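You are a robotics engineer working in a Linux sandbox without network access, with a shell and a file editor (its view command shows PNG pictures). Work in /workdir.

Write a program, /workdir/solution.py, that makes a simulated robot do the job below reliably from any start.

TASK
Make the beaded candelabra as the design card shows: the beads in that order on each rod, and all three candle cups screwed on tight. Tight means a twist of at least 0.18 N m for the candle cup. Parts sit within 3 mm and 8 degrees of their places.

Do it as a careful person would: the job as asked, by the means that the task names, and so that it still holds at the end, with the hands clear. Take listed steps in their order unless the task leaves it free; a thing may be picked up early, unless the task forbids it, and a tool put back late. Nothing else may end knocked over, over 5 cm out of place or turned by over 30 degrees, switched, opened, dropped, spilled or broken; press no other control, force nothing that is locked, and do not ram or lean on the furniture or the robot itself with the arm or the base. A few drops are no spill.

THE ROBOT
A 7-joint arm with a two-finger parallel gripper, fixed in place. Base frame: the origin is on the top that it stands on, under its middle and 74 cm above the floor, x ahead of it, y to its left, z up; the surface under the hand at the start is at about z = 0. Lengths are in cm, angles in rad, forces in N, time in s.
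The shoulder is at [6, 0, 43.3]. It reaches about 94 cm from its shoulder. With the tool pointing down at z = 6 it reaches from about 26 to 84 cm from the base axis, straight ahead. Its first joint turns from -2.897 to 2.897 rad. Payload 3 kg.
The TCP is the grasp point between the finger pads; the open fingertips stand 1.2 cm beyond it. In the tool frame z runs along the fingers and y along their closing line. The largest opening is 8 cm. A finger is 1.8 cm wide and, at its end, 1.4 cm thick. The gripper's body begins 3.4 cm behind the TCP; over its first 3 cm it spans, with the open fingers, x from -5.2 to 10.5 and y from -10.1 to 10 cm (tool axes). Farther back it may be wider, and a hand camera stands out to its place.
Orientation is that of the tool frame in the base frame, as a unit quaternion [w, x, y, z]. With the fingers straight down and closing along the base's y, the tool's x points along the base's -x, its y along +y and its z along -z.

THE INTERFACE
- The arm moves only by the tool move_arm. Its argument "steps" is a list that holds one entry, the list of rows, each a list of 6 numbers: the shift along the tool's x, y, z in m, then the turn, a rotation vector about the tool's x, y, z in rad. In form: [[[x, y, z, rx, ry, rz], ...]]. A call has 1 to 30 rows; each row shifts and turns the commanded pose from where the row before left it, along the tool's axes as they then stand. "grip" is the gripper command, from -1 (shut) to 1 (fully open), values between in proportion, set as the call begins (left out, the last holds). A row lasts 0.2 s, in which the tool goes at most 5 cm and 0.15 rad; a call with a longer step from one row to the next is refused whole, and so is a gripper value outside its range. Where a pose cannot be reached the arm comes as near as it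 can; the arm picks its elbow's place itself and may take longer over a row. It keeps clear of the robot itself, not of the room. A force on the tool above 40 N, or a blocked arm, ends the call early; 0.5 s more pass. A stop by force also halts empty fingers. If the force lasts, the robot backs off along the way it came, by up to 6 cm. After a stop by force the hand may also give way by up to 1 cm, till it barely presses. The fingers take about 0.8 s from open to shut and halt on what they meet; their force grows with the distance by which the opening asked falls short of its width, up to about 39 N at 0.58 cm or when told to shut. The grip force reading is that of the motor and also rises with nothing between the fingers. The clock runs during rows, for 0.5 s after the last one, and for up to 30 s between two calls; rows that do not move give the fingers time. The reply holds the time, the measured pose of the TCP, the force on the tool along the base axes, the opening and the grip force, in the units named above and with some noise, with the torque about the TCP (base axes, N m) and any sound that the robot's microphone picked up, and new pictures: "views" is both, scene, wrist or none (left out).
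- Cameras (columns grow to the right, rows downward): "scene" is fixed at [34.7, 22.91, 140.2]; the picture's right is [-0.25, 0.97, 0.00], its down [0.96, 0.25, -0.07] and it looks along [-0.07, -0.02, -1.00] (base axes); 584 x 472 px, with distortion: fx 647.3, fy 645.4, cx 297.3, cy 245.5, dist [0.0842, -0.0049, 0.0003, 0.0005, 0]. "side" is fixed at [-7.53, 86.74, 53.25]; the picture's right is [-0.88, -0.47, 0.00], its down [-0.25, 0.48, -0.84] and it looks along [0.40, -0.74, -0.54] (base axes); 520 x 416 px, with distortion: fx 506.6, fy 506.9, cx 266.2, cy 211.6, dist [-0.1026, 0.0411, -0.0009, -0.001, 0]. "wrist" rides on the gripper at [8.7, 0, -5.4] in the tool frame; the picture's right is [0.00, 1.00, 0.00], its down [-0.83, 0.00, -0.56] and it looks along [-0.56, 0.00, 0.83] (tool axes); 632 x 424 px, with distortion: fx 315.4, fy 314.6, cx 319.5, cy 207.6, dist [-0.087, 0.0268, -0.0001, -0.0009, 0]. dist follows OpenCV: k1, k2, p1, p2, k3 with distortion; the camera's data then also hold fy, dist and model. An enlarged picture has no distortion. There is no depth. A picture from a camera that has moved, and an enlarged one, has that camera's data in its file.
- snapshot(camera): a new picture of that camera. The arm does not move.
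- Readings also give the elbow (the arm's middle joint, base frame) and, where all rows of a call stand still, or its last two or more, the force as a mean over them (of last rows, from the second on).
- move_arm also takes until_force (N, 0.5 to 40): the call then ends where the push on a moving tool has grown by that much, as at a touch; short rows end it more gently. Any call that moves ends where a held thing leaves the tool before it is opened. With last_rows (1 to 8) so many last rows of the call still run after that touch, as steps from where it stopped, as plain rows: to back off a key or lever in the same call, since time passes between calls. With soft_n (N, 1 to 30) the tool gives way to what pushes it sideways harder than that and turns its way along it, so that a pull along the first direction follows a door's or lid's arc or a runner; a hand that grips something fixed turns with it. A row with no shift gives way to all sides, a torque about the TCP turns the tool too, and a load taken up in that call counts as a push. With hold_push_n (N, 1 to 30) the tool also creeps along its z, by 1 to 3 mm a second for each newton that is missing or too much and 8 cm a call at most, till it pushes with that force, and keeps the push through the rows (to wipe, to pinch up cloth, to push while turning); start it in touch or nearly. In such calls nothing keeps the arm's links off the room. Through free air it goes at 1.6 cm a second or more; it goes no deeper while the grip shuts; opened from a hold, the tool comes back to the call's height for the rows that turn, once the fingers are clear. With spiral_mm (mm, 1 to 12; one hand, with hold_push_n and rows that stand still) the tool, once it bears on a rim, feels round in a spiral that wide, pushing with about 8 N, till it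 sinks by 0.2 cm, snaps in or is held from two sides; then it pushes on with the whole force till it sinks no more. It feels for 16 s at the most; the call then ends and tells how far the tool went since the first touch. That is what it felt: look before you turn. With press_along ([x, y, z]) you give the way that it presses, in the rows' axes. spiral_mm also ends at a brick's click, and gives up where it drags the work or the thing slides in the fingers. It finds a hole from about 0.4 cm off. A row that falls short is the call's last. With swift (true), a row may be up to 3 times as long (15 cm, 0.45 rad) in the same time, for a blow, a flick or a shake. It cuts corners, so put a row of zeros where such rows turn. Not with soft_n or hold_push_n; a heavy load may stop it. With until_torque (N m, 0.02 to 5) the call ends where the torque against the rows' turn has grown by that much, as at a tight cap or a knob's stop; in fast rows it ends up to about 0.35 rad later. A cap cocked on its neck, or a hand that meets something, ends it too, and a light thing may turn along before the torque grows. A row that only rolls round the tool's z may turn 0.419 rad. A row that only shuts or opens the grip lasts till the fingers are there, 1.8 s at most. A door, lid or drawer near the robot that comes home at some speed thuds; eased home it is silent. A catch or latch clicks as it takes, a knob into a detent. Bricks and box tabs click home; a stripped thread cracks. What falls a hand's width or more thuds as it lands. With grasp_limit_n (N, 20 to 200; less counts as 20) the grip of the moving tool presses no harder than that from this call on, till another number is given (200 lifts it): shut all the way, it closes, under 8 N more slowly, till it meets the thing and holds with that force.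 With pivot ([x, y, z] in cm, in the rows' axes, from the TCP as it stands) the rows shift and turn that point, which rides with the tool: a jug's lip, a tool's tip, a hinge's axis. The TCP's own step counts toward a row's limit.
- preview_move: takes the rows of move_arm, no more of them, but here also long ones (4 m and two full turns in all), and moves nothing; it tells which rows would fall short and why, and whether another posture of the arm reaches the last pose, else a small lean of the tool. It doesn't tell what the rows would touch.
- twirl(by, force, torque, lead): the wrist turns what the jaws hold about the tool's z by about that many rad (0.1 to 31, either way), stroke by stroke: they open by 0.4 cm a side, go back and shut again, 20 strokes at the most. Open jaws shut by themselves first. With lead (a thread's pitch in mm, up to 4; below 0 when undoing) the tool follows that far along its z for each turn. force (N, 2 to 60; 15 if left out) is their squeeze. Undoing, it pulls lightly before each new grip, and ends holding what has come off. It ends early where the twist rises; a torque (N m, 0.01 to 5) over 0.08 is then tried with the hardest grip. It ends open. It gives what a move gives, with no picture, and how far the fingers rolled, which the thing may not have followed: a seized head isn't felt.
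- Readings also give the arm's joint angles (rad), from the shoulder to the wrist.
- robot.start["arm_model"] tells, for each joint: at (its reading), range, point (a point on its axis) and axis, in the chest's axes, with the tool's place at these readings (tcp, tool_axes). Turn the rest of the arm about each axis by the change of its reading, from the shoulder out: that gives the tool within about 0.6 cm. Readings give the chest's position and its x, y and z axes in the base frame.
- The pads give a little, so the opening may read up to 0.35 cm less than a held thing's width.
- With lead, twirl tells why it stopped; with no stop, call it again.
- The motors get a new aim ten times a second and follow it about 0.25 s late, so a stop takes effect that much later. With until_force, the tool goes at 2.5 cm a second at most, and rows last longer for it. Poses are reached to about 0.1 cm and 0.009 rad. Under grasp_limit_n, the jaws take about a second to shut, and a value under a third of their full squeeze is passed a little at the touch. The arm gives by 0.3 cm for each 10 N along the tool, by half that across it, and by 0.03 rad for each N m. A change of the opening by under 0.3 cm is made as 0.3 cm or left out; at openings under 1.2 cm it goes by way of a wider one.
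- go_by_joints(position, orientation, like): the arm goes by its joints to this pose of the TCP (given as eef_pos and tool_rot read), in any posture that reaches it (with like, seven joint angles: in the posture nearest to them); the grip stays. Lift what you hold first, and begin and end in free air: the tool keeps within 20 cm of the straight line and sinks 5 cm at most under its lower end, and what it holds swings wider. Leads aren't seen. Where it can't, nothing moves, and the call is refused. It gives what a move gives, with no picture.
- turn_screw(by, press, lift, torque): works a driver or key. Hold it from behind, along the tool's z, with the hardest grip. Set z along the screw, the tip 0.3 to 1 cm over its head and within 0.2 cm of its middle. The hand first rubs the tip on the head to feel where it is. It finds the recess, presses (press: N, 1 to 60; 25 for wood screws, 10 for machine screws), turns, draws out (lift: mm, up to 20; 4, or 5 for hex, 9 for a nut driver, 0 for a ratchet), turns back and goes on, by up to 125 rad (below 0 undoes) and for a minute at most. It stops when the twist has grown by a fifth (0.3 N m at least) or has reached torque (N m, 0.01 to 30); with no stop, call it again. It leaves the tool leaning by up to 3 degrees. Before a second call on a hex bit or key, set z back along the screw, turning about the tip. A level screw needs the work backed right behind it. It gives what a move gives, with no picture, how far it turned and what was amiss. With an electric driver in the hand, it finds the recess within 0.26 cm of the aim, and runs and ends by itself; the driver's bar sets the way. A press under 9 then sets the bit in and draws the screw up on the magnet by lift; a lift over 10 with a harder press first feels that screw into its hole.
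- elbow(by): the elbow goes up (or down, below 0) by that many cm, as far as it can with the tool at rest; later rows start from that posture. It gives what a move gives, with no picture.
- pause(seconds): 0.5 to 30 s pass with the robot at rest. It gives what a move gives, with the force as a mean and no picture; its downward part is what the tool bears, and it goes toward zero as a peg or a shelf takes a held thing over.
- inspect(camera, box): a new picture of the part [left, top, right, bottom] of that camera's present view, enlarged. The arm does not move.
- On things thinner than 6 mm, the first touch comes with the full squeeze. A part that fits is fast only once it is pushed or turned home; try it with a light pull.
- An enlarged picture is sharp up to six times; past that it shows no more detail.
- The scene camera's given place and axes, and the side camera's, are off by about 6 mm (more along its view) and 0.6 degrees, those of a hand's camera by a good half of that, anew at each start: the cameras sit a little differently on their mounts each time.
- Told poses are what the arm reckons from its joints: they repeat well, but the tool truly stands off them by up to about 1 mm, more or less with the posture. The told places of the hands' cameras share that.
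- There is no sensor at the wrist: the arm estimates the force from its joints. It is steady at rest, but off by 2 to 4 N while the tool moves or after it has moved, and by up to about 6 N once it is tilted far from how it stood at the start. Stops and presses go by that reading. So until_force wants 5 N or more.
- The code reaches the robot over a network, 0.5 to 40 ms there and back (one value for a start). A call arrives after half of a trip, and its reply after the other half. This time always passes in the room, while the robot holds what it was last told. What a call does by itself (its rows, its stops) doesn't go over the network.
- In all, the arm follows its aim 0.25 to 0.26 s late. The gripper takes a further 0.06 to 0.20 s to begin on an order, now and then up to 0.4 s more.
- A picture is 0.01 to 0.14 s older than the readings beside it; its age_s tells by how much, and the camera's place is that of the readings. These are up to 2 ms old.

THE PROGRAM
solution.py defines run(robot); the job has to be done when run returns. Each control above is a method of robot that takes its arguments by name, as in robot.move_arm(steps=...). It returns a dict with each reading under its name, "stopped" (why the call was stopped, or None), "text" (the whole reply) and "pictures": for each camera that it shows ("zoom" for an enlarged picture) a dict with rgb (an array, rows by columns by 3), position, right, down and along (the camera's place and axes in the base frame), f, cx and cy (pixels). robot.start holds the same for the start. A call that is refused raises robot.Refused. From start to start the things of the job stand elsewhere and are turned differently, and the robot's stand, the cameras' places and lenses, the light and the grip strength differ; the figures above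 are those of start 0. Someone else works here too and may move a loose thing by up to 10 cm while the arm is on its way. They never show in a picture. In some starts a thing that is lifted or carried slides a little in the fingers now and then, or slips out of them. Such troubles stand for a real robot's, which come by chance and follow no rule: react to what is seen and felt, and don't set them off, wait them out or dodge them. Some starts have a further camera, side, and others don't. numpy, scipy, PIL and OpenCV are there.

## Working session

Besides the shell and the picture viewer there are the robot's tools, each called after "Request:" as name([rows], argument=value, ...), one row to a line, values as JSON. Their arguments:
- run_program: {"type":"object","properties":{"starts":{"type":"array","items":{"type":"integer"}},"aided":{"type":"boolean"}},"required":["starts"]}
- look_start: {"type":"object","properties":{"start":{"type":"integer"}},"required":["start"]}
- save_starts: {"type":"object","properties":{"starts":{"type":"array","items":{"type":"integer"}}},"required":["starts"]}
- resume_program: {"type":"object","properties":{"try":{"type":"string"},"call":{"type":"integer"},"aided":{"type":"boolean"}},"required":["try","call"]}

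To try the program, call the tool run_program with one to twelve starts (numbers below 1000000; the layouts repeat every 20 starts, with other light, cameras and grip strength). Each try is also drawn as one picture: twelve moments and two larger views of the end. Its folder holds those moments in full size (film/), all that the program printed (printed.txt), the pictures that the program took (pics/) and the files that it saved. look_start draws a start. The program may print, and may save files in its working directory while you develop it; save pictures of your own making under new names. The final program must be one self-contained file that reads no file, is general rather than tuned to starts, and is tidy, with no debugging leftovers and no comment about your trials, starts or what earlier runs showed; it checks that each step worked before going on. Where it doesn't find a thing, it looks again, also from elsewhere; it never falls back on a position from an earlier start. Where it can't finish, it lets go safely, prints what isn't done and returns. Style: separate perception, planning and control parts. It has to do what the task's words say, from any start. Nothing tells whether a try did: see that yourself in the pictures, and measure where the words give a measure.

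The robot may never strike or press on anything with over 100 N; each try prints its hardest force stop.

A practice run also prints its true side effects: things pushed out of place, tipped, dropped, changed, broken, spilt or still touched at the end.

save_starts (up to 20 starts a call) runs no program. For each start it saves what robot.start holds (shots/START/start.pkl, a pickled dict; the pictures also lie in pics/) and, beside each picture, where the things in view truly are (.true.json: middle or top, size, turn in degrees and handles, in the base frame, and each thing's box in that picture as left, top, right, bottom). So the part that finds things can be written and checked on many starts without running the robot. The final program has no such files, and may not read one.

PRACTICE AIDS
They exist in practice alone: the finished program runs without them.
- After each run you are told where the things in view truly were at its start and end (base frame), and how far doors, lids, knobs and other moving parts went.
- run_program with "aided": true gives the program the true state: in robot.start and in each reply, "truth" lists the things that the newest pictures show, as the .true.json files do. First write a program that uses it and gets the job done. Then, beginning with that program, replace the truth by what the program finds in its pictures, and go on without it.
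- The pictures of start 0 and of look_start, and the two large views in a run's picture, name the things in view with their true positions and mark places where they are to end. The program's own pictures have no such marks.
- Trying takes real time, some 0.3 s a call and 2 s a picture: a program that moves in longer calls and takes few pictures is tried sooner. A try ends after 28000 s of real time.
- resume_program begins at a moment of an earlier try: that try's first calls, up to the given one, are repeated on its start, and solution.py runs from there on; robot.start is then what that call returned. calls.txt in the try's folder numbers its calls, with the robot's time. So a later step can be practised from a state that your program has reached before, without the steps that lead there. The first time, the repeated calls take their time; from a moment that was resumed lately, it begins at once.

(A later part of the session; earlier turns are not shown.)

```bash
cd /workdir && ls src dev tmp runs | head -120 && wc -l src/*.py && cat dev/build.sh && cat src/00_head.py src/10_facts.py src/20_views.py
```

```text
dev:
S.py
build.sh
cal.pkl
cal.py
col.py
debug.py
fchk.py
fchk2.py
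geo.py
kin.py
lib0.py
lib1.py
m.py
mk.sh
mounts.pkl
ortho.py
sv.py
t1.py
t2.py
t3.py
t4.py
t5.py
t6.py
t7.py
t8.py

runs:
002_start0
003_start0
004_start0
004_start13
004_start15
004_start17
004_start2
004_start4
004_start6
004_start8
005_start4
006_start4
007_start4
008_start4
009_start5
010_start5
011_start1
011_start10
011_start11
011_start12
011_start14
011_start16
011_start18
011_start19
011_start3
011_start7
011_start9

src:
00_head.py
10_facts.py
20_views.py
25_survey.py
30_fit.py
40_arm_model.py
45_world.py
50_plans.py
60_arm.py
70_job.py

tmp:
a.png
b.png
m_scene_0.png
m_scene_12.png
m_scene_18.png
m_scene_6.png
m_side_0.png
m_side_12.png
m_side_18.png
m_side_6.png
m_wrist_0.png
m_wrist_12.png
m_wrist_18.png
m_wrist_6.png
mont.py
truth.py
x.py
x_survey.py
   79 src/00_head.py
  103 src/10_facts.py
   82 src/20_views.py
  251 src/25_survey.py
  184 src/30_fit.py
   82 src/40_arm_model.py
   87 src/45_world.py
  237 src/50_plans.py
  142 src/60_arm.py
  332 src/70_job.py
 1579 total
#!/bin/bash
# build.sh [extra files...]: debug build; "final" gives the plain program
cd /workdir; cat src/*.py > solution.py
if [ "$1" != final ]; then cat dev/debug.py "$@" >> solution.py; fi
python3 -m py_compile solution.py && wc -l solution.py
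"""Builds the beaded candelabra: threads the beads on the three rods and screws the cups on.

Lengths are in cm and angles in rad, in the base frame unless a name says otherwise.
The file has four parts: the facts of the job, perception, planning and control.
"""
from dataclasses import dataclass, field
from functools import lru_cache

import cv2
import numpy as np
from scipy.optimize import least_squares
from scipy.spatial.transform import Rotation

UP = np.array([0.0, 0.0, 1.0])


def unit(v):
    v = np.asarray(v, float)
    return v / np.maximum(np.linalg.norm(v, axis=-1, keepdims=True), 1e-9)


def turn(vector):
    return Rotation.from_rotvec(vector).as_matrix()


def turn_onto(a, b):
    """The smallest rotation that takes direction a to direction b."""
    return turn(unit(np.cross(a, b)) * angle_between(a, b))


def angle_between(a, b):
    return np.arccos(np.clip(np.sum(unit(a) * unit(b), -1), -1, 1))


def turn_between(axes, others):
    """The angle of the rotation from one frame to another."""
    return np.arccos(np.clip((np.sum(axes * others, (-1, -2)) - 1) / 2, -1, 1))


def across(axis):
    """Two unit vectors at right angles to the axis and to each other."""
    first = unit(np.cross(axis, [0.377, 0.924, 0.061]))
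    return first, np.cross(axis, first)


def spread_directions(count):
    """Unit vectors spread evenly over the sphere, the upper half first."""
    i = np.arange(count)
    z = 1 - 2 * i / (count - 1)
    r = np.sqrt(1 - z * z)
    return np.column_stack([r * np.cos(2.39996 * i), r * np.sin(2.39996 * i), z])


def ramp(value, low, high):
    return np.clip((value - low) / (high - low), 0, 1)


@dataclass
class Pose:
    """A place of the tool; the columns of `axes` are its x, y and z."""
    position: np.ndarray
    axes: np.ndarray

    def to_base(self, local):
        return self.position + np.asarray(local) @ self.axes.T

    def to_tool(self, points):
        return (points - self.position) @ self.axes

    def moved(self, shift):
        return Pose(self.position + shift, self.axes)

    def raised_to(self, height):
        return self.moved(UP * max(height - self.position[2], 0))

    def turned(self, local_vector):
        return Pose(self.position, self.axes @ turn(local_vector))


# ======================================================================================
# The job: its parts and their sizes
# ======================================================================================

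@dataclass(frozen=True)
class Shape:
    """A turned part. Heights run along its axis from its middle, where it is gripped."""
    radius: float       # where it is gripped
    below: float        # from the middle to the lower end
    above: float        # from the middle to the upper end
    outline: tuple      # (radius, height) points of its convex profile
    rings: tuple        # sharp circular edges: (radius, height, facing, weight)

    @property
    def widest(self):
        return max(r for r, _ in self.outline)

    def depth(self, upness):
        """How far it reaches below its middle when its axis has this upward part."""
        upness = np.asarray(upness)[..., None]
        radii, heights = np.array(self.outline + ((0.7, -self.below),)).T
        return np.max(radii * np.sqrt(np.maximum(1 - upness ** 2, 0)) - heights * upness, -1)


def bead_shape(radius, half, flat):
    h = np.linspace(-half, half, 25)
    r = np.sqrt(radius ** 2 - (radius ** 2 - flat ** 2) * (h / half) ** 2)
    edges = ((0.27, half - 0.08, 0.7), (0.37, half, 0.4), (flat, half, 0.5))
    rings = tuple((a, s * b, s, w) for s in (1, -1) for a, b, w in edges)
    return Shape(radius, half, half, tuple(zip(r, h)), rings)


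ROUND = bead_shape(1.5, 1.25, 0.83)
SHAPES = {
    "gold": bead_shape(1.15, 0.45, 0.93),
    "purple": bead_shape(1.6, 0.55, 1.1),
    "blue": bead_shape(1.2, 1.3, 0.8),
    "teal": ROUND,
    "green": ROUND,
    "cup": Shape(1.3, 2.3, 1.1, ((2.2, -1.2), (2.2, -1.1), (1.3, 1.1)),
                 ((2.2, -1.1, 1, 1.0), (1.3, 1.1, 1, 1.0), (1.1, 1.1, 1, 1.0))),
}

BASE_SIZE, BASE_TOP = (25.0, 8.4), 2.6
MAT_SIZE, MAT_TOP = (20.4, 20.4), 0.8
ROD_PLACES, ROD_TIPS = (-8.5, 0.0, 8.5), (10.4, 15.1, 10.4)
ROD_RADIUS, DOME_RADIUS = 0.247, 0.23
THREAD_END, THREAD_LEAD_MM = 1.45, 1.0

OUTER_BEADS = ("gold", "teal", "blue", "gold")
MIDDLE_BEADS = ("gold", "green", "purple", "blue", "purple", "green", "gold")
DESIGN = (OUTER_BEADS, MIDDLE_BEADS, OUTER_BEADS)


@dataclass(eq=False)
class Part:
    kind: str
    centre: np.ndarray
    score: float = 1.0
    axis: np.ndarray = field(default_factory=UP.copy)      # taken as upright till it is seen from close by


@dataclass(eq=False)
class Rod:
    name: str
    design: tuple
    tip: np.ndarray
    beads: int = 0              # how many of its beads are on it
    has_cup: bool = False
    tight: bool = False

    def seat(self, count):
        """The point of the rod's axis on top of so many beads."""
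        return np.append(self.tip[:2], BASE_TOP + sum(2 * SHAPES[kind].above for kind in self.design[:count]))

    @property
    def bare(self):
        return self.tip[2] - self.seat(self.beads)[2]


@dataclass
class Slab:
    """A flat rectangular thing on the table: the base or a mat."""
    centre: np.ndarray
    yaw: float
    size: tuple
    top: float
    score: float = 0.0

    @property
    def along(self):
        return np.array([np.cos(self.yaw), np.sin(self.yaw)])

    def outside(self, xy):
        """How far points lie outside the outline; negative inside."""
        d = xy - self.centre
        lengthwise, sideways = d @ self.along, d @ [-self.along[1], self.along[0]]
        return np.maximum(np.abs(lengthwise) - self.size[0] / 2, np.abs(sideways) - self.size[1] / 2)


STAND = Slab(np.array([-10.0, 4.2]), 0.0, (50.0, 35.4), 10.2)      # the plate that the arm stands on



# ======================================================================================
# Perception
# ======================================================================================

class View:
    """A picture with the pose and lens of its camera."""

    def __init__(self, picture, mount=np.zeros(6)):
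        u, _, v = np.linalg.svd(np.column_stack([picture[k] for k in ("right", "down", "along")]))
        self.origin = np.asarray(picture["position"], float) + u @ v @ mount[:3]
        self.axes = u @ v @ turn(mount[3:])
        self.focal = np.array([picture["f"], picture.get("fy", picture["f"])], float)
        self.centre = np.array([picture["cx"], picture["cy"]], float)
        self.dist = np.asarray(picture.get("dist", np.zeros(5)), float)
        self.rgb = np.ascontiguousarray(picture["rgb"])

    def depth(self, points):
        return (points - self.origin) @ self.axes[:, 2]

    def project(self, points):
        local = (points - self.origin) @ self.axes
        flat = local[..., :2] / np.maximum(local[..., 2:], 0.5)
        if self.dist.any():
            r2 = np.sum(flat * flat, -1, keepdims=True)
            x, y = flat[..., :1], flat[..., 1:]
            k1, k2, p1, p2 = self.dist[:4]
            flat = flat * (1 + k1 * r2 + k2 * r2 * r2) + np.concatenate(
                [2 * p1 * x * y + p2 * (r2 + 2 * x * x), p1 * (r2 + 2 * y * y) + 2 * p2 * x * y], -1)
        return flat * self.focal + self.centre

    def local_rays(self, pixels):
        flat = (np.asarray(pixels, float).reshape(-1, 1, 2) - self.centre) / self.focal
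        flat = cv2.undistortPointsIter(flat, np.eye(3), self.dist, None, None, (3, 20, 1e-7))[:, 0]
        return np.column_stack([flat, np.ones(len(flat))])

    def rays(self, pixels):
        return unit(self.local_rays(pixels) @ self.axes.T)


def sample(image, pixels, smooth=True):
    """The image's values at the pixels, zero outside."""
    flat = np.asarray(pixels, np.float32).reshape(-1, 2)
    rows = np.zeros((-(-len(flat) // 1024) * 1024, 2), np.float32)
    rows[:len(flat)] = flat
    values = cv2.remap(image, rows.reshape(-1, 1024, 2), None,
                       cv2.INTER_LINEAR if smooth else cv2.INTER_NEAREST)
    return values.reshape(len(rows), -1)[:len(flat)].reshape(pixels.shape[:-1] + image.shape[2:])


def chroma(rgb):
    """Logarithms of red over green and of green over blue, which shading leaves alone."""
    log = np.log(cv2.GaussianBlur(rgb.astype(np.float32), (0, 0), 0.7) + 4)
    return log[..., 0] - log[..., 1], log[..., 1] - log[..., 2]


class Palette:
    """Tells the colours apart, with the camera's colour cast taken from the table top."""

    def __init__(self, images):
        rg, gb = np.concatenate([np.reshape(chroma(im[::3, ::3]), (2, -1)) for im in images], 1)
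        wood = (rg > 0.18) & (rg < 0.5) & (gb > 0.3) & (gb < 0.8)
        self.cast = np.median(rg[wood]) - 0.32, np.median(gb[wood]) - 0.47

    def classes(self, rgb):
        """For each colour, how surely each pixel has it, from 0 to 1."""
        rg, gb = chroma(rgb)
        rg, gb = rg - 0.7 * self.cast[0], gb - 0.7 * self.cast[1]
        yellow = gb - 1.4 * rg
        gold = ramp(yellow, 0.14, 0.28) * ramp(rg, -0.16, -0.08)
        return {
            "gold": gold,
            "cup": gold,
            "green": ramp(-rg, 0.08, 0.2) * ramp(gb + 0.35 * rg, 0.0, 0.15),
            "teal": ramp(-rg, 0.12, 0.25) * ramp(-gb - 0.35 * rg, -0.1, 0.05) * ramp(gb, -0.28, -0.15),
            "blue": ramp(-gb, 0.2, 0.35) * ramp(-rg - 0.12 * gb, -0.05, 0.05),
            "purple": ramp(-gb, 0.08, 0.2) * ramp(rg + 0.2 * gb, 0.0, 0.1),
            "wood": ramp(rg, 0.2, 0.25) * ramp(gb, 0.27, 0.33) * ramp(-yellow, -0.28, -0.14),
            "grey": ramp(-np.hypot(rg - 0.1, gb - 0.11), -0.24, -0.15),
        }
```

```bash
cd /workdir && cat src/25_survey.py src/30_fit.py
```

```text
CELL = 0.25
GRID_ORIGIN = np.array([-30.0, -75.0])
GRID = np.stack(np.meshgrid(np.arange(520), np.arange(620), indexing="ij"), -1) * CELL + GRID_ORIGIN


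def cells(xy):
    """Points as (column, row) of the maps of the table."""
    return ((np.asarray(xy)[..., :2] - GRID_ORIGIN) / CELL)[..., ::-1]


def disc(radius):
    reach = int(radius / CELL + 1e-6)
    i, j = np.mgrid[-reach:reach + 1, -reach:reach + 1]
    return (np.hypot(i, j) * CELL <= radius + 1e-6).astype(np.uint8)


def clear_of_fingers(shape):
    """The part of a whole hand picture that the open fingers leave free."""
    mask = np.ones(shape[:2], np.uint8)
    left = np.array([[0, 424], [0, 365], [105, 315], [125, 275], [220, 275], [220, 390], [140, 424]])
    cv2.fillPoly(mask, [left, np.column_stack([640 - left[:, 0], left[:, 1]])], 0)
    return mask


def calibrate(pictures, palette):
    """The error of the hand camera's told pose, and the points in space that were matched.

    Matched rays have to meet, and those that end on wood have to meet on the table top.
    """
    views, features = [View(p) for p in pictures], []
    sift, matcher = cv2.SIFT_create(1500, contrastThreshold=0.015), cv2.BFMatcher()
    for view in views:
        points, codes = sift.detectAndCompute(cv2.cvtColor(view.rgb, cv2.COLOR_RGB2GRAY),
                                              clear_of_fingers(view.rgb.shape))
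        pixels = np.array([p.pt for p in points]).reshape(-1, 2)
        wood = sample(cv2.blur(palette.classes(view.rgb)["wood"], (5, 5)), pixels) > 0.8 if points else []
        features.append((view.local_rays(pixels) if points else [], codes, wood))
    pairs = [(i, j, features[i][0][m.queryIdx], features[j][0][m.trainIdx], features[i][2][m.queryIdx])
             for i in range(len(views)) for j in range(i)
             if min(len(features[i][0]), len(features[j][0])) > 10
             and np.linalg.norm(views[i].origin - views[j].origin) < 35
             for m, other in matcher.knnMatch(features[i][1], features[j][1], k=2)
             if m.distance < 0.7 * other.distance]
    origins, axes = np.array([v.origin for v in views]), np.array([v.axes for v in views])

    def meet(mount, first, second, ray_a, ray_b):
        places, frames = origins + axes @ mount[:3], axes @ turn(mount[3:])
        u = unit(np.einsum("nij,nj->ni", frames[first], ray_a))
        v = unit(np.einsum("nij,nj->ni", frames[second], ray_b))
        baseline, normal = places[second] - places[first], np.cross(u, v)
        sine = np.linalg.norm(normal, axis=1) + 1e-9
        reach = np.sum(np.cross(baseline, v) * normal, 1) / sine ** 2
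        return np.sum(baseline * normal, 1) / sine, places[first] + reach[:, None] * u, sine

    *matches, wood = map(np.array, zip(*pairs))
    miss, points, _ = meet(np.zeros(6), *matches)
    keep = (np.abs(miss) < 2.5) & (points[:, 2] > -3) & (points[:, 2] < 32)
    matches, wood = [m[keep] for m in matches], wood[keep]

    def errors(mount):
        miss, points, sine = meet(mount, *matches)
        return np.concatenate([miss, 0.7 * (points[:, 2] * sine)[wood], 0.1 * mount[:3], 5 * mount[3:]])

    mount = np.zeros(6)
    for tolerance in (0.3, 0.06):
        mount = least_squares(errors, mount, loss="cauchy", f_scale=tolerance, x_scale=[1] * 3 + [0.02] * 3).x
    miss, points, sine = meet(mount, *matches)
    return mount, points[(np.abs(miss) < 0.12) & (sine > 0.15)]


class Survey:
    """Whole hand pictures from several places, laid over each other on level planes."""

    def __init__(self, views, palette):
        self.views = views
        self.classes = [{k: (255 * c).astype(np.uint8) for k, c in palette.classes(v.rgb).items()} for v in views]
        self.mask = clear_of_fingers(views[0].rgb.shape)

    def plane(self, view, height, stride=1):
        """Where the cells of a level plane fall in a picture, and whether they show in it."""
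        coarse = GRID[::4, ::4] + (4 - stride) / 2 * CELL
        points = np.dstack([coarse, np.full(coarse.shape[:2], height)])
        ahead = view.depth(points) > 0.5 * np.linalg.norm(points - view.origin, axis=-1)
        pixels = np.where(ahead[..., None], view.project(points), -1e5).astype(np.float32)
        pixels = cv2.resize(pixels, None, fx=4 / stride, fy=4 / stride)
        return pixels, cv2.remap(self.mask, pixels, None, cv2.INTER_NEAREST)

    def mosaic(self, names, height):
        """For each colour its mean over the pictures, on the level plane of that height."""
        sums, count = {name: np.zeros(GRID.shape[:2], np.float32) for name in names}, 0.7
        for view, classes in zip(self.views, self.classes):
            pixels, shown = self.plane(view, height)
            weight = shown * (view.origin[2] ** 2 / (np.sum((GRID - view.origin[:2]) ** 2, -1)
                                                     + view.origin[2] ** 2)).astype(np.float32) ** 2
            count = count + 4 * weight
            for name in names:
                sums[name] += cv2.remap(classes[name], pixels, None, cv2.INTER_LINEAR) * weight * (4 / 255)
        return {name: total / count for name, total in sums.items()}


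def find_slabs(survey, size, top, count, taken=()):
    """Grey rectangles of a known size, by their inside against a band around them."""
    grey = survey.mosaic(["grey"], top)["grey"]
    small = cv2.resize(grey, None, fx=0.25, fy=0.25, interpolation=cv2.INTER_AREA)
    around = np.dstack(np.mgrid[-18:19, -18:19]).astype(float)
    yaws = np.arange(0, np.pi / 2 if size[0] == size[1] else np.pi, 0.06)
    scores = []
    for yaw in yaws:
        outside = Slab(np.zeros(2), yaw, size, top).outside(around)
        inner, band = outside < -0.3, (outside > 0.5) & (outside < 2.7)
        scores.append(cv2.filter2D(small, -1, (inner / inner.sum() - band / band.sum()).astype(np.float32)))
    best, turned, places, slabs = np.max(scores, 0), np.argmax(scores, 0), GRID[::4, ::4] + 1.5 * CELL, []
    for _ in range(count):
        for other in list(taken) + slabs:
            best[other.outside(places) < size[1] / 3] = -1
        at = np.unravel_index(np.argmax(best), best.shape)
        slabs.append(fit_slab(grey, Slab(places[at], yaws[turned[at]], size, top, best[at])))
    return slabs


def fit_slab(grey, slab):
    """Moves a rectangle till its sides lie on the steps in the map."""
    t = np.linspace(-1, 1, 30)[:, None]
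    half = np.array(slab.size) / 2
    sides = [(np.array(n), np.array(n[::-1])) for n in ((1, 0), (-1, 0), (0, 1), (0, -1))]
    edge = np.concatenate([n * half + t * s * (half - 1.8) for n, s in sides])
    normals = np.repeat([n for n, _ in sides], len(t), 0)
    pose, rng = np.append(slab.centre, slab.yaw), np.random.default_rng(0)
    for size in np.geomspace(0.7, 0.03, 14):
        trials = pose + rng.normal(0, size, (120, 3)) * [1, 1, 0.1]
        cos, sin = np.cos(trials[:, 2:]), np.sin(trials[:, 2:])
        inside, beyond = (sample(grey, cells(np.stack(
            [trials[:, :1] + cos * p[:, 0] - sin * p[:, 1], trials[:, 1:2] + sin * p[:, 0] + cos * p[:, 1]], -1)))
            for p in (edge + side * max(size, 0.3) * normals for side in (-1, 1)))
        pose = trials[np.argsort(-np.mean(inside - beyond, 1))[:8]].mean(0)
    return Slab(pose[:2], pose[2], slab.size, slab.top, slab.score)


def find_parts(survey, base, mats, card):
    """Round spots of a part's colour and size, best first. Weak ones may be something else."""
    low = survey.mosaic(["gold", "purple"], 1.1)
    high = survey.mosaic(["blue", "teal", "green", "cup"], 1.8)
    raised = survey.mosaic(list(SHAPES), BASE_TOP + 1)
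    on_base = base.outside(GRID) < -0.3
    barred = card.covers(GRID, -0.2) if card else np.zeros(GRID.shape[:2], bool)
    for place in ROD_PLACES:
        barred |= np.linalg.norm(GRID - base.centre - place * base.along, axis=-1) < 1.8
    parts = []
    for kind, colour in {**low, **high}.items():
        shape = SHAPES[kind]
        radius = shape.widest
        ring = disc(radius + 1.3).astype(np.float32)
        spot = np.pad(disc(radius - 0.2), (len(ring) - len(disc(radius - 0.2))) // 2).astype(np.float32)
        ring -= np.pad(disc(radius + 0.55), (len(ring) - len(disc(radius + 0.55))) // 2)
        kernel = spot / spot.sum() - 1.6 * ring / ring.sum()
        score = np.where(on_base, cv2.filter2D(raised[kind], -1, kernel), cv2.filter2D(colour, -1, kernel))
        score[barred] = 0
        for at in zip(*np.nonzero((score > 0.13) & (score == cv2.dilate(score, disc(radius * 1.3))))):
            floor = max([s.top for s in [base, *mats] if s.outside(GRID[at]) < 0], default=0.0)
            parts.append(Part(kind, np.append(GRID[at], floor + shape.below), float(score[at])))
    parts.sort(key=lambda p: -p.score)
    return [p for i, p in enumerate(parts) if not any(
        p.kind in ("gold", "cup") and q.kind in ("gold", "cup") and np.linalg.norm((p.centre - q.centre)[:2]) < 2
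        for q in parts[:i])]


@dataclass
class Card:
    """The leaning design card: a point of its foot, its level axes, its slope and its extent."""
    foot: np.ndarray
    back: np.ndarray
    slope: float
    sides: tuple
    top: float

    def beside(self, xy):
        """How far points lie beyond the card's left or right edge; negative between them."""
        sideways = (xy - self.foot) @ [-self.back[1], self.back[0]]
        return np.maximum(self.sides[0] - sideways, sideways - self.sides[1])

    def covers(self, xy, ahead=0.0):
        """Whether points lie under or behind the card, or up to so far ahead of it."""
        return (self.beside(xy) < 0) & ((xy - self.foot) @ self.back > -ahead)

    def distance(self, points):
        face = (points[..., 2] - (points[..., :2] - self.foot) @ self.back * self.slope) / np.hypot(1, self.slope)
        return np.maximum(np.maximum(face, points[..., 2] - self.top), self.beside(points[..., :2]))


def find_card(points):
    """The sloping plane that holds most of the matched points above the parts."""
    points, rng, best = points[points[:, 2] > 3.5], np.random.default_rng(0), np.zeros(0, bool)
    for _ in range(300 if len(points) > 40 else 0):
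        a, b, c = points[rng.choice(len(points), 3, replace=False)]
        normal = unit(np.cross(b - a, c - a))
        near = np.abs((points - a) @ normal) < 0.3
        if 0.2 < abs(normal[2]) < 0.85 and near.sum() > best.sum():
            best = near
    if best.sum() < 40:
        return None
    points = points[best]
    middle = points.mean(0)
    normal = np.linalg.svd(points - middle, full_matrices=False)[2][2]
    back = unit(-normal[:2] * np.sign(normal[2]))
    slope = np.linalg.norm(normal[:2]) / abs(normal[2])
    sideways = (points - middle)[:, :2] @ [-back[1], back[0]]
    return Card(middle[:2] - back * middle[2] / slope, back, slope,
                tuple(np.percentile(sideways, [1, 99]) + [-4, 4]), max(np.percentile(points[:, 2], 99) + 3, 26))


def map_clutter(survey, slabs, parts, card):
    """Heights of all that is neither table, slab nor part, carved out by the rays that reach those."""
    known = (STAND.outside(GRID) < 7) | np.any([slab.outside(GRID) < 0.3 for slab in slabs], 0)
    if card:
        known |= card.covers(GRID, 3.5) & ~card.covers(GRID, -card.top / card.slope)
    grounds = []
    for view, classes in zip(survey.views, survey.classes):
        ground = (np.maximum(classes["wood"], classes["gold"]) > 127).astype(np.uint8)
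        for slab in slabs:
            sideways = np.array([-slab.along[1], slab.along[0]])
            corners = np.array([[*(slab.centre + a * slab.along * slab.size[0] + b * sideways * slab.size[1]), z]
                                for a in np.linspace(-0.5, 0.5, 5) for b in np.linspace(-0.5, 0.5, 5)
                                for z in (0, slab.top)])
            corners = corners[view.depth(corners) > 0.5 * np.linalg.norm(corners - view.origin, axis=1)]
            if len(corners):
                cv2.fillConvexPoly(ground, cv2.convexHull(np.rint(view.project(corners)).astype(np.int32)), 1)
        for part in parts:
            if view.depth(part.centre) > 10:
                cv2.circle(ground, tuple(int(v) for v in view.project(part.centre)),
                           int(1.25 * SHAPES[part.kind].radius * view.focal[0] / view.depth(part.centre)), 1, -1)
        grounds.append(cv2.morphologyEx(ground, cv2.MORPH_OPEN, np.ones((5, 5), np.uint8)))

    def solid(height):
        free = shown = 0
        for view, ground in zip(survey.views, grounds):
            pixels, inside = survey.plane(view, height, 2)
            free, shown = free + inside * cv2.remap(ground, pixels, None, cv2.INTER_NEAREST), shown + inside
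        return (free < np.where(shown > 8, 2, 1)), shown

    footprint = cv2.morphologyEx(solid(0.3)[0].astype(np.uint8), cv2.MORPH_OPEN, np.ones((3, 3), np.uint8))
    near = cv2.dilate(footprint, disc(1.0)) > 0
    heights, standing = np.where(footprint, 1.0, 0.0).astype(np.float32), footprint > 0
    for level in np.arange(1.0, 27.0):
        filled, shown = solid(level)
        standing = filled & near & (cv2.dilate(standing.astype(np.uint8), np.ones((3, 3), np.uint8)) > 0) \
            & (standing | (shown > 2) & (level < 13))
        heights[standing] = level + 1
    heights = cv2.resize(heights, None, fx=2, fy=2, interpolation=cv2.INTER_NEAREST)
    return np.where(known, 0, heights).astype(np.float32)


class Evidence:
    """The edges in one enlarged picture and, for a part, where its colour is."""

    def __init__(self, view, near, colour=None):
        self.view = view
        self.scale = view.focal[0] / view.depth(near)
        log = cv2.GaussianBlur(np.log(view.rgb.astype(np.float32) + 6), (0, 0), 1.3)
        dx, dy = (cv2.Sobel(log, -1, *order) / 8 for order in ((1, 0), (0, 1)))
        a, b = np.sum(dx * dx - dy * dy, -1), np.sum(2 * dx * dy, -1)
        energy = np.hypot(a, b) + 1e-12
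        strength, way = np.sqrt(energy), np.arctan2(b, a) / 2
        grid = np.dstack(np.meshgrid(np.arange(a.shape[1]), np.arange(a.shape[0])))
        step = np.dstack([np.cos(way), np.sin(way)])
        crest = (strength >= sample(strength, grid + step)) & (strength > sample(strength, grid - step))
        weight = crest * energy / (energy + (3 * np.median(strength) + 0.003) ** 2)
        self.edges = np.dstack([weight * a / energy, weight * b / energy]).astype(np.float32)
        self.colour = np.zeros(a.shape, np.float32) if colour is None else colour.astype(np.float32)
        self.levels = {}

    def level(self, blur):
        """Edge directions and colour, smoothed over `blur` cm."""
        if blur not in self.levels:
            sigma = max(blur * self.scale, 1.0)
            edges = cv2.GaussianBlur(self.edges, (0, 0), sigma) * sigma * 2.4
            edges /= np.maximum(np.linalg.norm(edges, axis=-1, keepdims=True), 1)
            self.levels[blur] = edges, cv2.GaussianBlur(self.colour, (0, 0), sigma)
        return self.levels[blur]

    def lines(self, points, tangents):
        """Short lines in space as pixels with normals."""
        pixels = self.view.project(points)
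        along = unit(self.view.project(points + 0.01 * tangents) - pixels)
        return pixels.astype(np.float32), np.stack([along[..., 1], -along[..., 0]], -1).astype(np.float32)

    def part_contours(self, shape, centres, axes, count=64):
        """Pixels, normals and weights of a part's outline and rings, and the outline's length."""
        eye = self.view.origin - centres
        reach = np.linalg.norm(eye, axis=-1, keepdims=True)
        sight, axis = (eye / reach)[:, None], axes[:, None]
        phase = (np.arange(count) + 0.5) * 2 * np.pi / count
        cos, sin = np.cos(phase)[:, None], np.sin(phase)[:, None]
        first = unit(np.cross(self.view.axes[:, 1], sight))
        outward = cos * first + sin * np.cross(sight, first)
        normal = unit(outward + sight * shape.radius / reach[:, None])
        lean = np.sum(normal * axis, -1, keepdims=True)
        profile = np.array(shape.outline)
        table = np.linspace(-1, 1, 201)
        touch = profile[np.argmax(np.sqrt(1 - table ** 2)[:, None] * profile[:, 0]
                                  + table[:, None] * profile[:, 1], 1)]
        touch = touch[np.rint(lean[..., 0] * 100 + 100).astype(int)]
        points = [centres[:, None] + touch[..., :1] * unit(normal - lean * axis) + touch[..., 1:] * axis]
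        tangents = [np.cross(sight, outward)]
        weights = [np.full(lean.shape[:2], 1.0 / count)]
        first, second = across(axis)
        radial = cos[::2] * first + sin[::2] * second
        for radius, height, facing, weight in shape.rings:
            middle = centres[:, None] + height * axis
            seen = facing * np.sum(unit(self.view.origin - middle) * axis, -1)
            points.append(middle + radius * radial)
            tangents.append(np.cross(axis, radial))
            weights.append(np.repeat(ramp(seen, 0.1, 0.3) * weight * 2 / count, radial.shape[1], 1))
        pixels, normals = self.lines(np.concatenate(points, 1), np.concatenate(tangents, 1))
        normals[:, :count] *= np.sign(np.sum(
            normals[:, :count] * (pixels[:, :count] - pixels[:, :count].mean(1, keepdims=True)), -1))[..., None]
        return pixels, normals, np.concatenate(weights, 1), count

    def rod_contours(self, tips, bare):
        """The same for the end of a rod: its dome, its sides and both edges of its thread."""
        sight = unit(self.view.origin - tips[0])
        side = unit(np.cross(UP, sight))
        toward, arc = np.cross(side, UP), np.linspace(0.15, np.pi - 0.15, 16)[:, None]
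        drops = np.linspace(DOME_RADIUS, min(bare, 2.4), 14)[:, None]
        pieces = [(s * ROD_RADIUS * side - drops * UP, UP + 0 * drops, 0.3) for s in (1, -1)]
        for bulge, radius, drop, weight in ((np.cross(sight, side), DOME_RADIUS, DOME_RADIUS, 0.4),
                                            (toward, DOME_RADIUS, DOME_RADIUS, 0.2),
                                            (toward, ROD_RADIUS, THREAD_END, 0.25 * (bare > 1.6))):
            pieces.append((radius * (np.cos(arc) * side + np.sin(arc) * bulge) - drop * UP,
                           np.cos(arc) * bulge - np.sin(arc) * side, weight))
        points, tangents = (np.concatenate([piece[i] for piece in pieces]) for i in (0, 1))
        weights = np.concatenate([np.full(len(p), weight / len(p)) for p, _, weight in pieces])
        return *self.lines(tips[:, None] + points, tangents), weights / weights.sum(), 0

    def match(self, pixels, normals, weights, outline, blur):
        """How well contours lie on edges, and how well the outline encloses the colour."""
        edges, colour = self.level(blur)
        nx, ny = normals[..., 0], normals[..., 1]
        found = sample(edges, pixels)
        score = np.sum(weights * (found[..., 0] * (nx * nx - ny * ny) + found[..., 1] * 2 * nx * ny - 0.15), -1)
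        if outline:
            rim, step = pixels[..., :outline, :], normals[..., :outline, :] * np.float32((0.05 + blur) * self.scale)
            score += 0.6 * np.mean(sample(colour, rim - step) - sample(colour, rim + step), -1)
        return score

    def search(self, contours, guess, span, blur):
        """For each set of contours its best match over sideways shifts, and the shifted place."""
        steps = np.arange(-span, span + 0.01, 1.25 * blur)
        shifts = np.dstack(np.meshgrid(steps, steps)).reshape(-1, 2)
        scores = np.array([self.match(contours[0] + np.float32(s * self.scale), *contours[1:], blur) for s in shifts])
        return scores.max(0), guess + shifts[scores.argmax(0)] @ self.view.axes[:, :2].T


def climb(score, start, spread, stages):
    """Improves a guess by ever closer random trials. Returns it with its score."""
    rng = np.random.default_rng(0)
    for blur, rounds in stages:
        for size in np.geomspace(1.0, 0.3, rounds) * blur:
            trials = start + rng.normal(0, size, (90, len(spread))) @ spread
            trials[0] = start
            scores = score(trials, blur)
            start = trials[np.argsort(-scores)[:6]].mean(0)
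    return start, scores.max()


def refine_part(shape, evidence, pose, stages):
    """Improves a part's middle and axis, given as six numbers, on one picture."""
    def score(trials, blur):
        return evidence.match(*evidence.part_contours(shape, trials[:, :3], unit(trials[:, 3:])), blur)

    sight, spread = unit(evidence.view.origin - pose[:3]), np.eye(6)
    spread[:3, :3] = 0.6 * np.eye(3) + 1.3 * np.outer(sight, sight)
    return climb(score, np.append(pose[:3], unit(pose[3:])), spread, stages)


def triangulate(sightings, height=None, depth_error=0.015):
    """The point that suits pairs of camera place and seen point, and a known height."""
    normal, target = np.zeros((3, 3)), np.zeros(3)
    if height is not None:
        normal, target = np.outer(UP, UP) / 0.06 ** 2, UP * height / 0.06 ** 2
    for origin, point in sightings:
        along = np.outer(unit(point - origin), unit(point - origin))
        weight = ((np.eye(3) - along) / 0.002 ** 2 + along / depth_error ** 2) / np.sum((point - origin) ** 2)
        normal, target = normal + weight, target + weight @ point
    return np.linalg.solve(normal, target)


def axis_gap(kind, a, b):
    """The angle between two axes; a bead is the same either way up."""
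    angle = angle_between(a, b)
    return angle if kind == "cup" else np.minimum(angle, np.pi - angle)


@dataclass
class Fit:
    """A part as the pictures show it."""
    sightings: list
    axis: np.ndarray
    score: float
    rival: float        # the score of the best other axis

    @property
    def centre(self):
        return triangulate(self.sightings)


def fit_part(kind, evidence, guess, axes, span):
    """Finds a part near a guess, with its axis near one of those given."""
    shape, found = SHAPES[kind], []
    scores, places = zip(*(e.search(e.part_contours(shape, np.tile(guess, (len(axes), 1)), axes, 32), guess, span, 0.08)
                           for e in evidence))
    scores = np.mean(scores, 0)
    while len(found) < 4 and scores.max() > -1:
        best = np.argmax(scores)
        poses, matches = zip(*(refine_part(shape, e, np.append(p[best], axes[best]), ((0.08, 4), (0.035, 4)))
                               for e, p in zip(evidence, places)))
        axis = unit(np.sum(poses, 0)[3:])
        found.append((np.mean(matches) - max(angle_between(p[3:], axis) for p in poses), axis, poses))
        scores[axis_gap(kind, axes, axes[best]) < 0.35] = -1
    score, axis, poses = max(found, key=lambda f: f[0])
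    rival = max([f[0] for f in found if axis_gap(kind, f[1], axis) > 0.3], default=0.0)
    poses = [refine_part(shape, e, p, ((0.035, 3), (0.015, 6)))[0] for e, p in zip(evidence, poses)]
    axis = unit(sum(unit(p[3:]) * e.scale for e, p in zip(evidence, poses)))
    return Fit([(e.view.origin, p[:3]) for e, p in zip(evidence, poses)], axis, score, rival)


def fit_rod(evidence, rod, span):
    """A sighting of a rod's tip near where it is thought to be, with its score."""
    def score(tips, blur):
        return evidence.match(*evidence.rod_contours(tips, rod.bare), blur)

    _, places = evidence.search(evidence.rod_contours(rod.tip[None], rod.bare), rod.tip, span, 0.035)
    tip, match = climb(score, places[0], evidence.view.axes[:, :2].T, ((0.035, 2), (0.015, 4)))
    return (evidence.view.origin, tip), match
```

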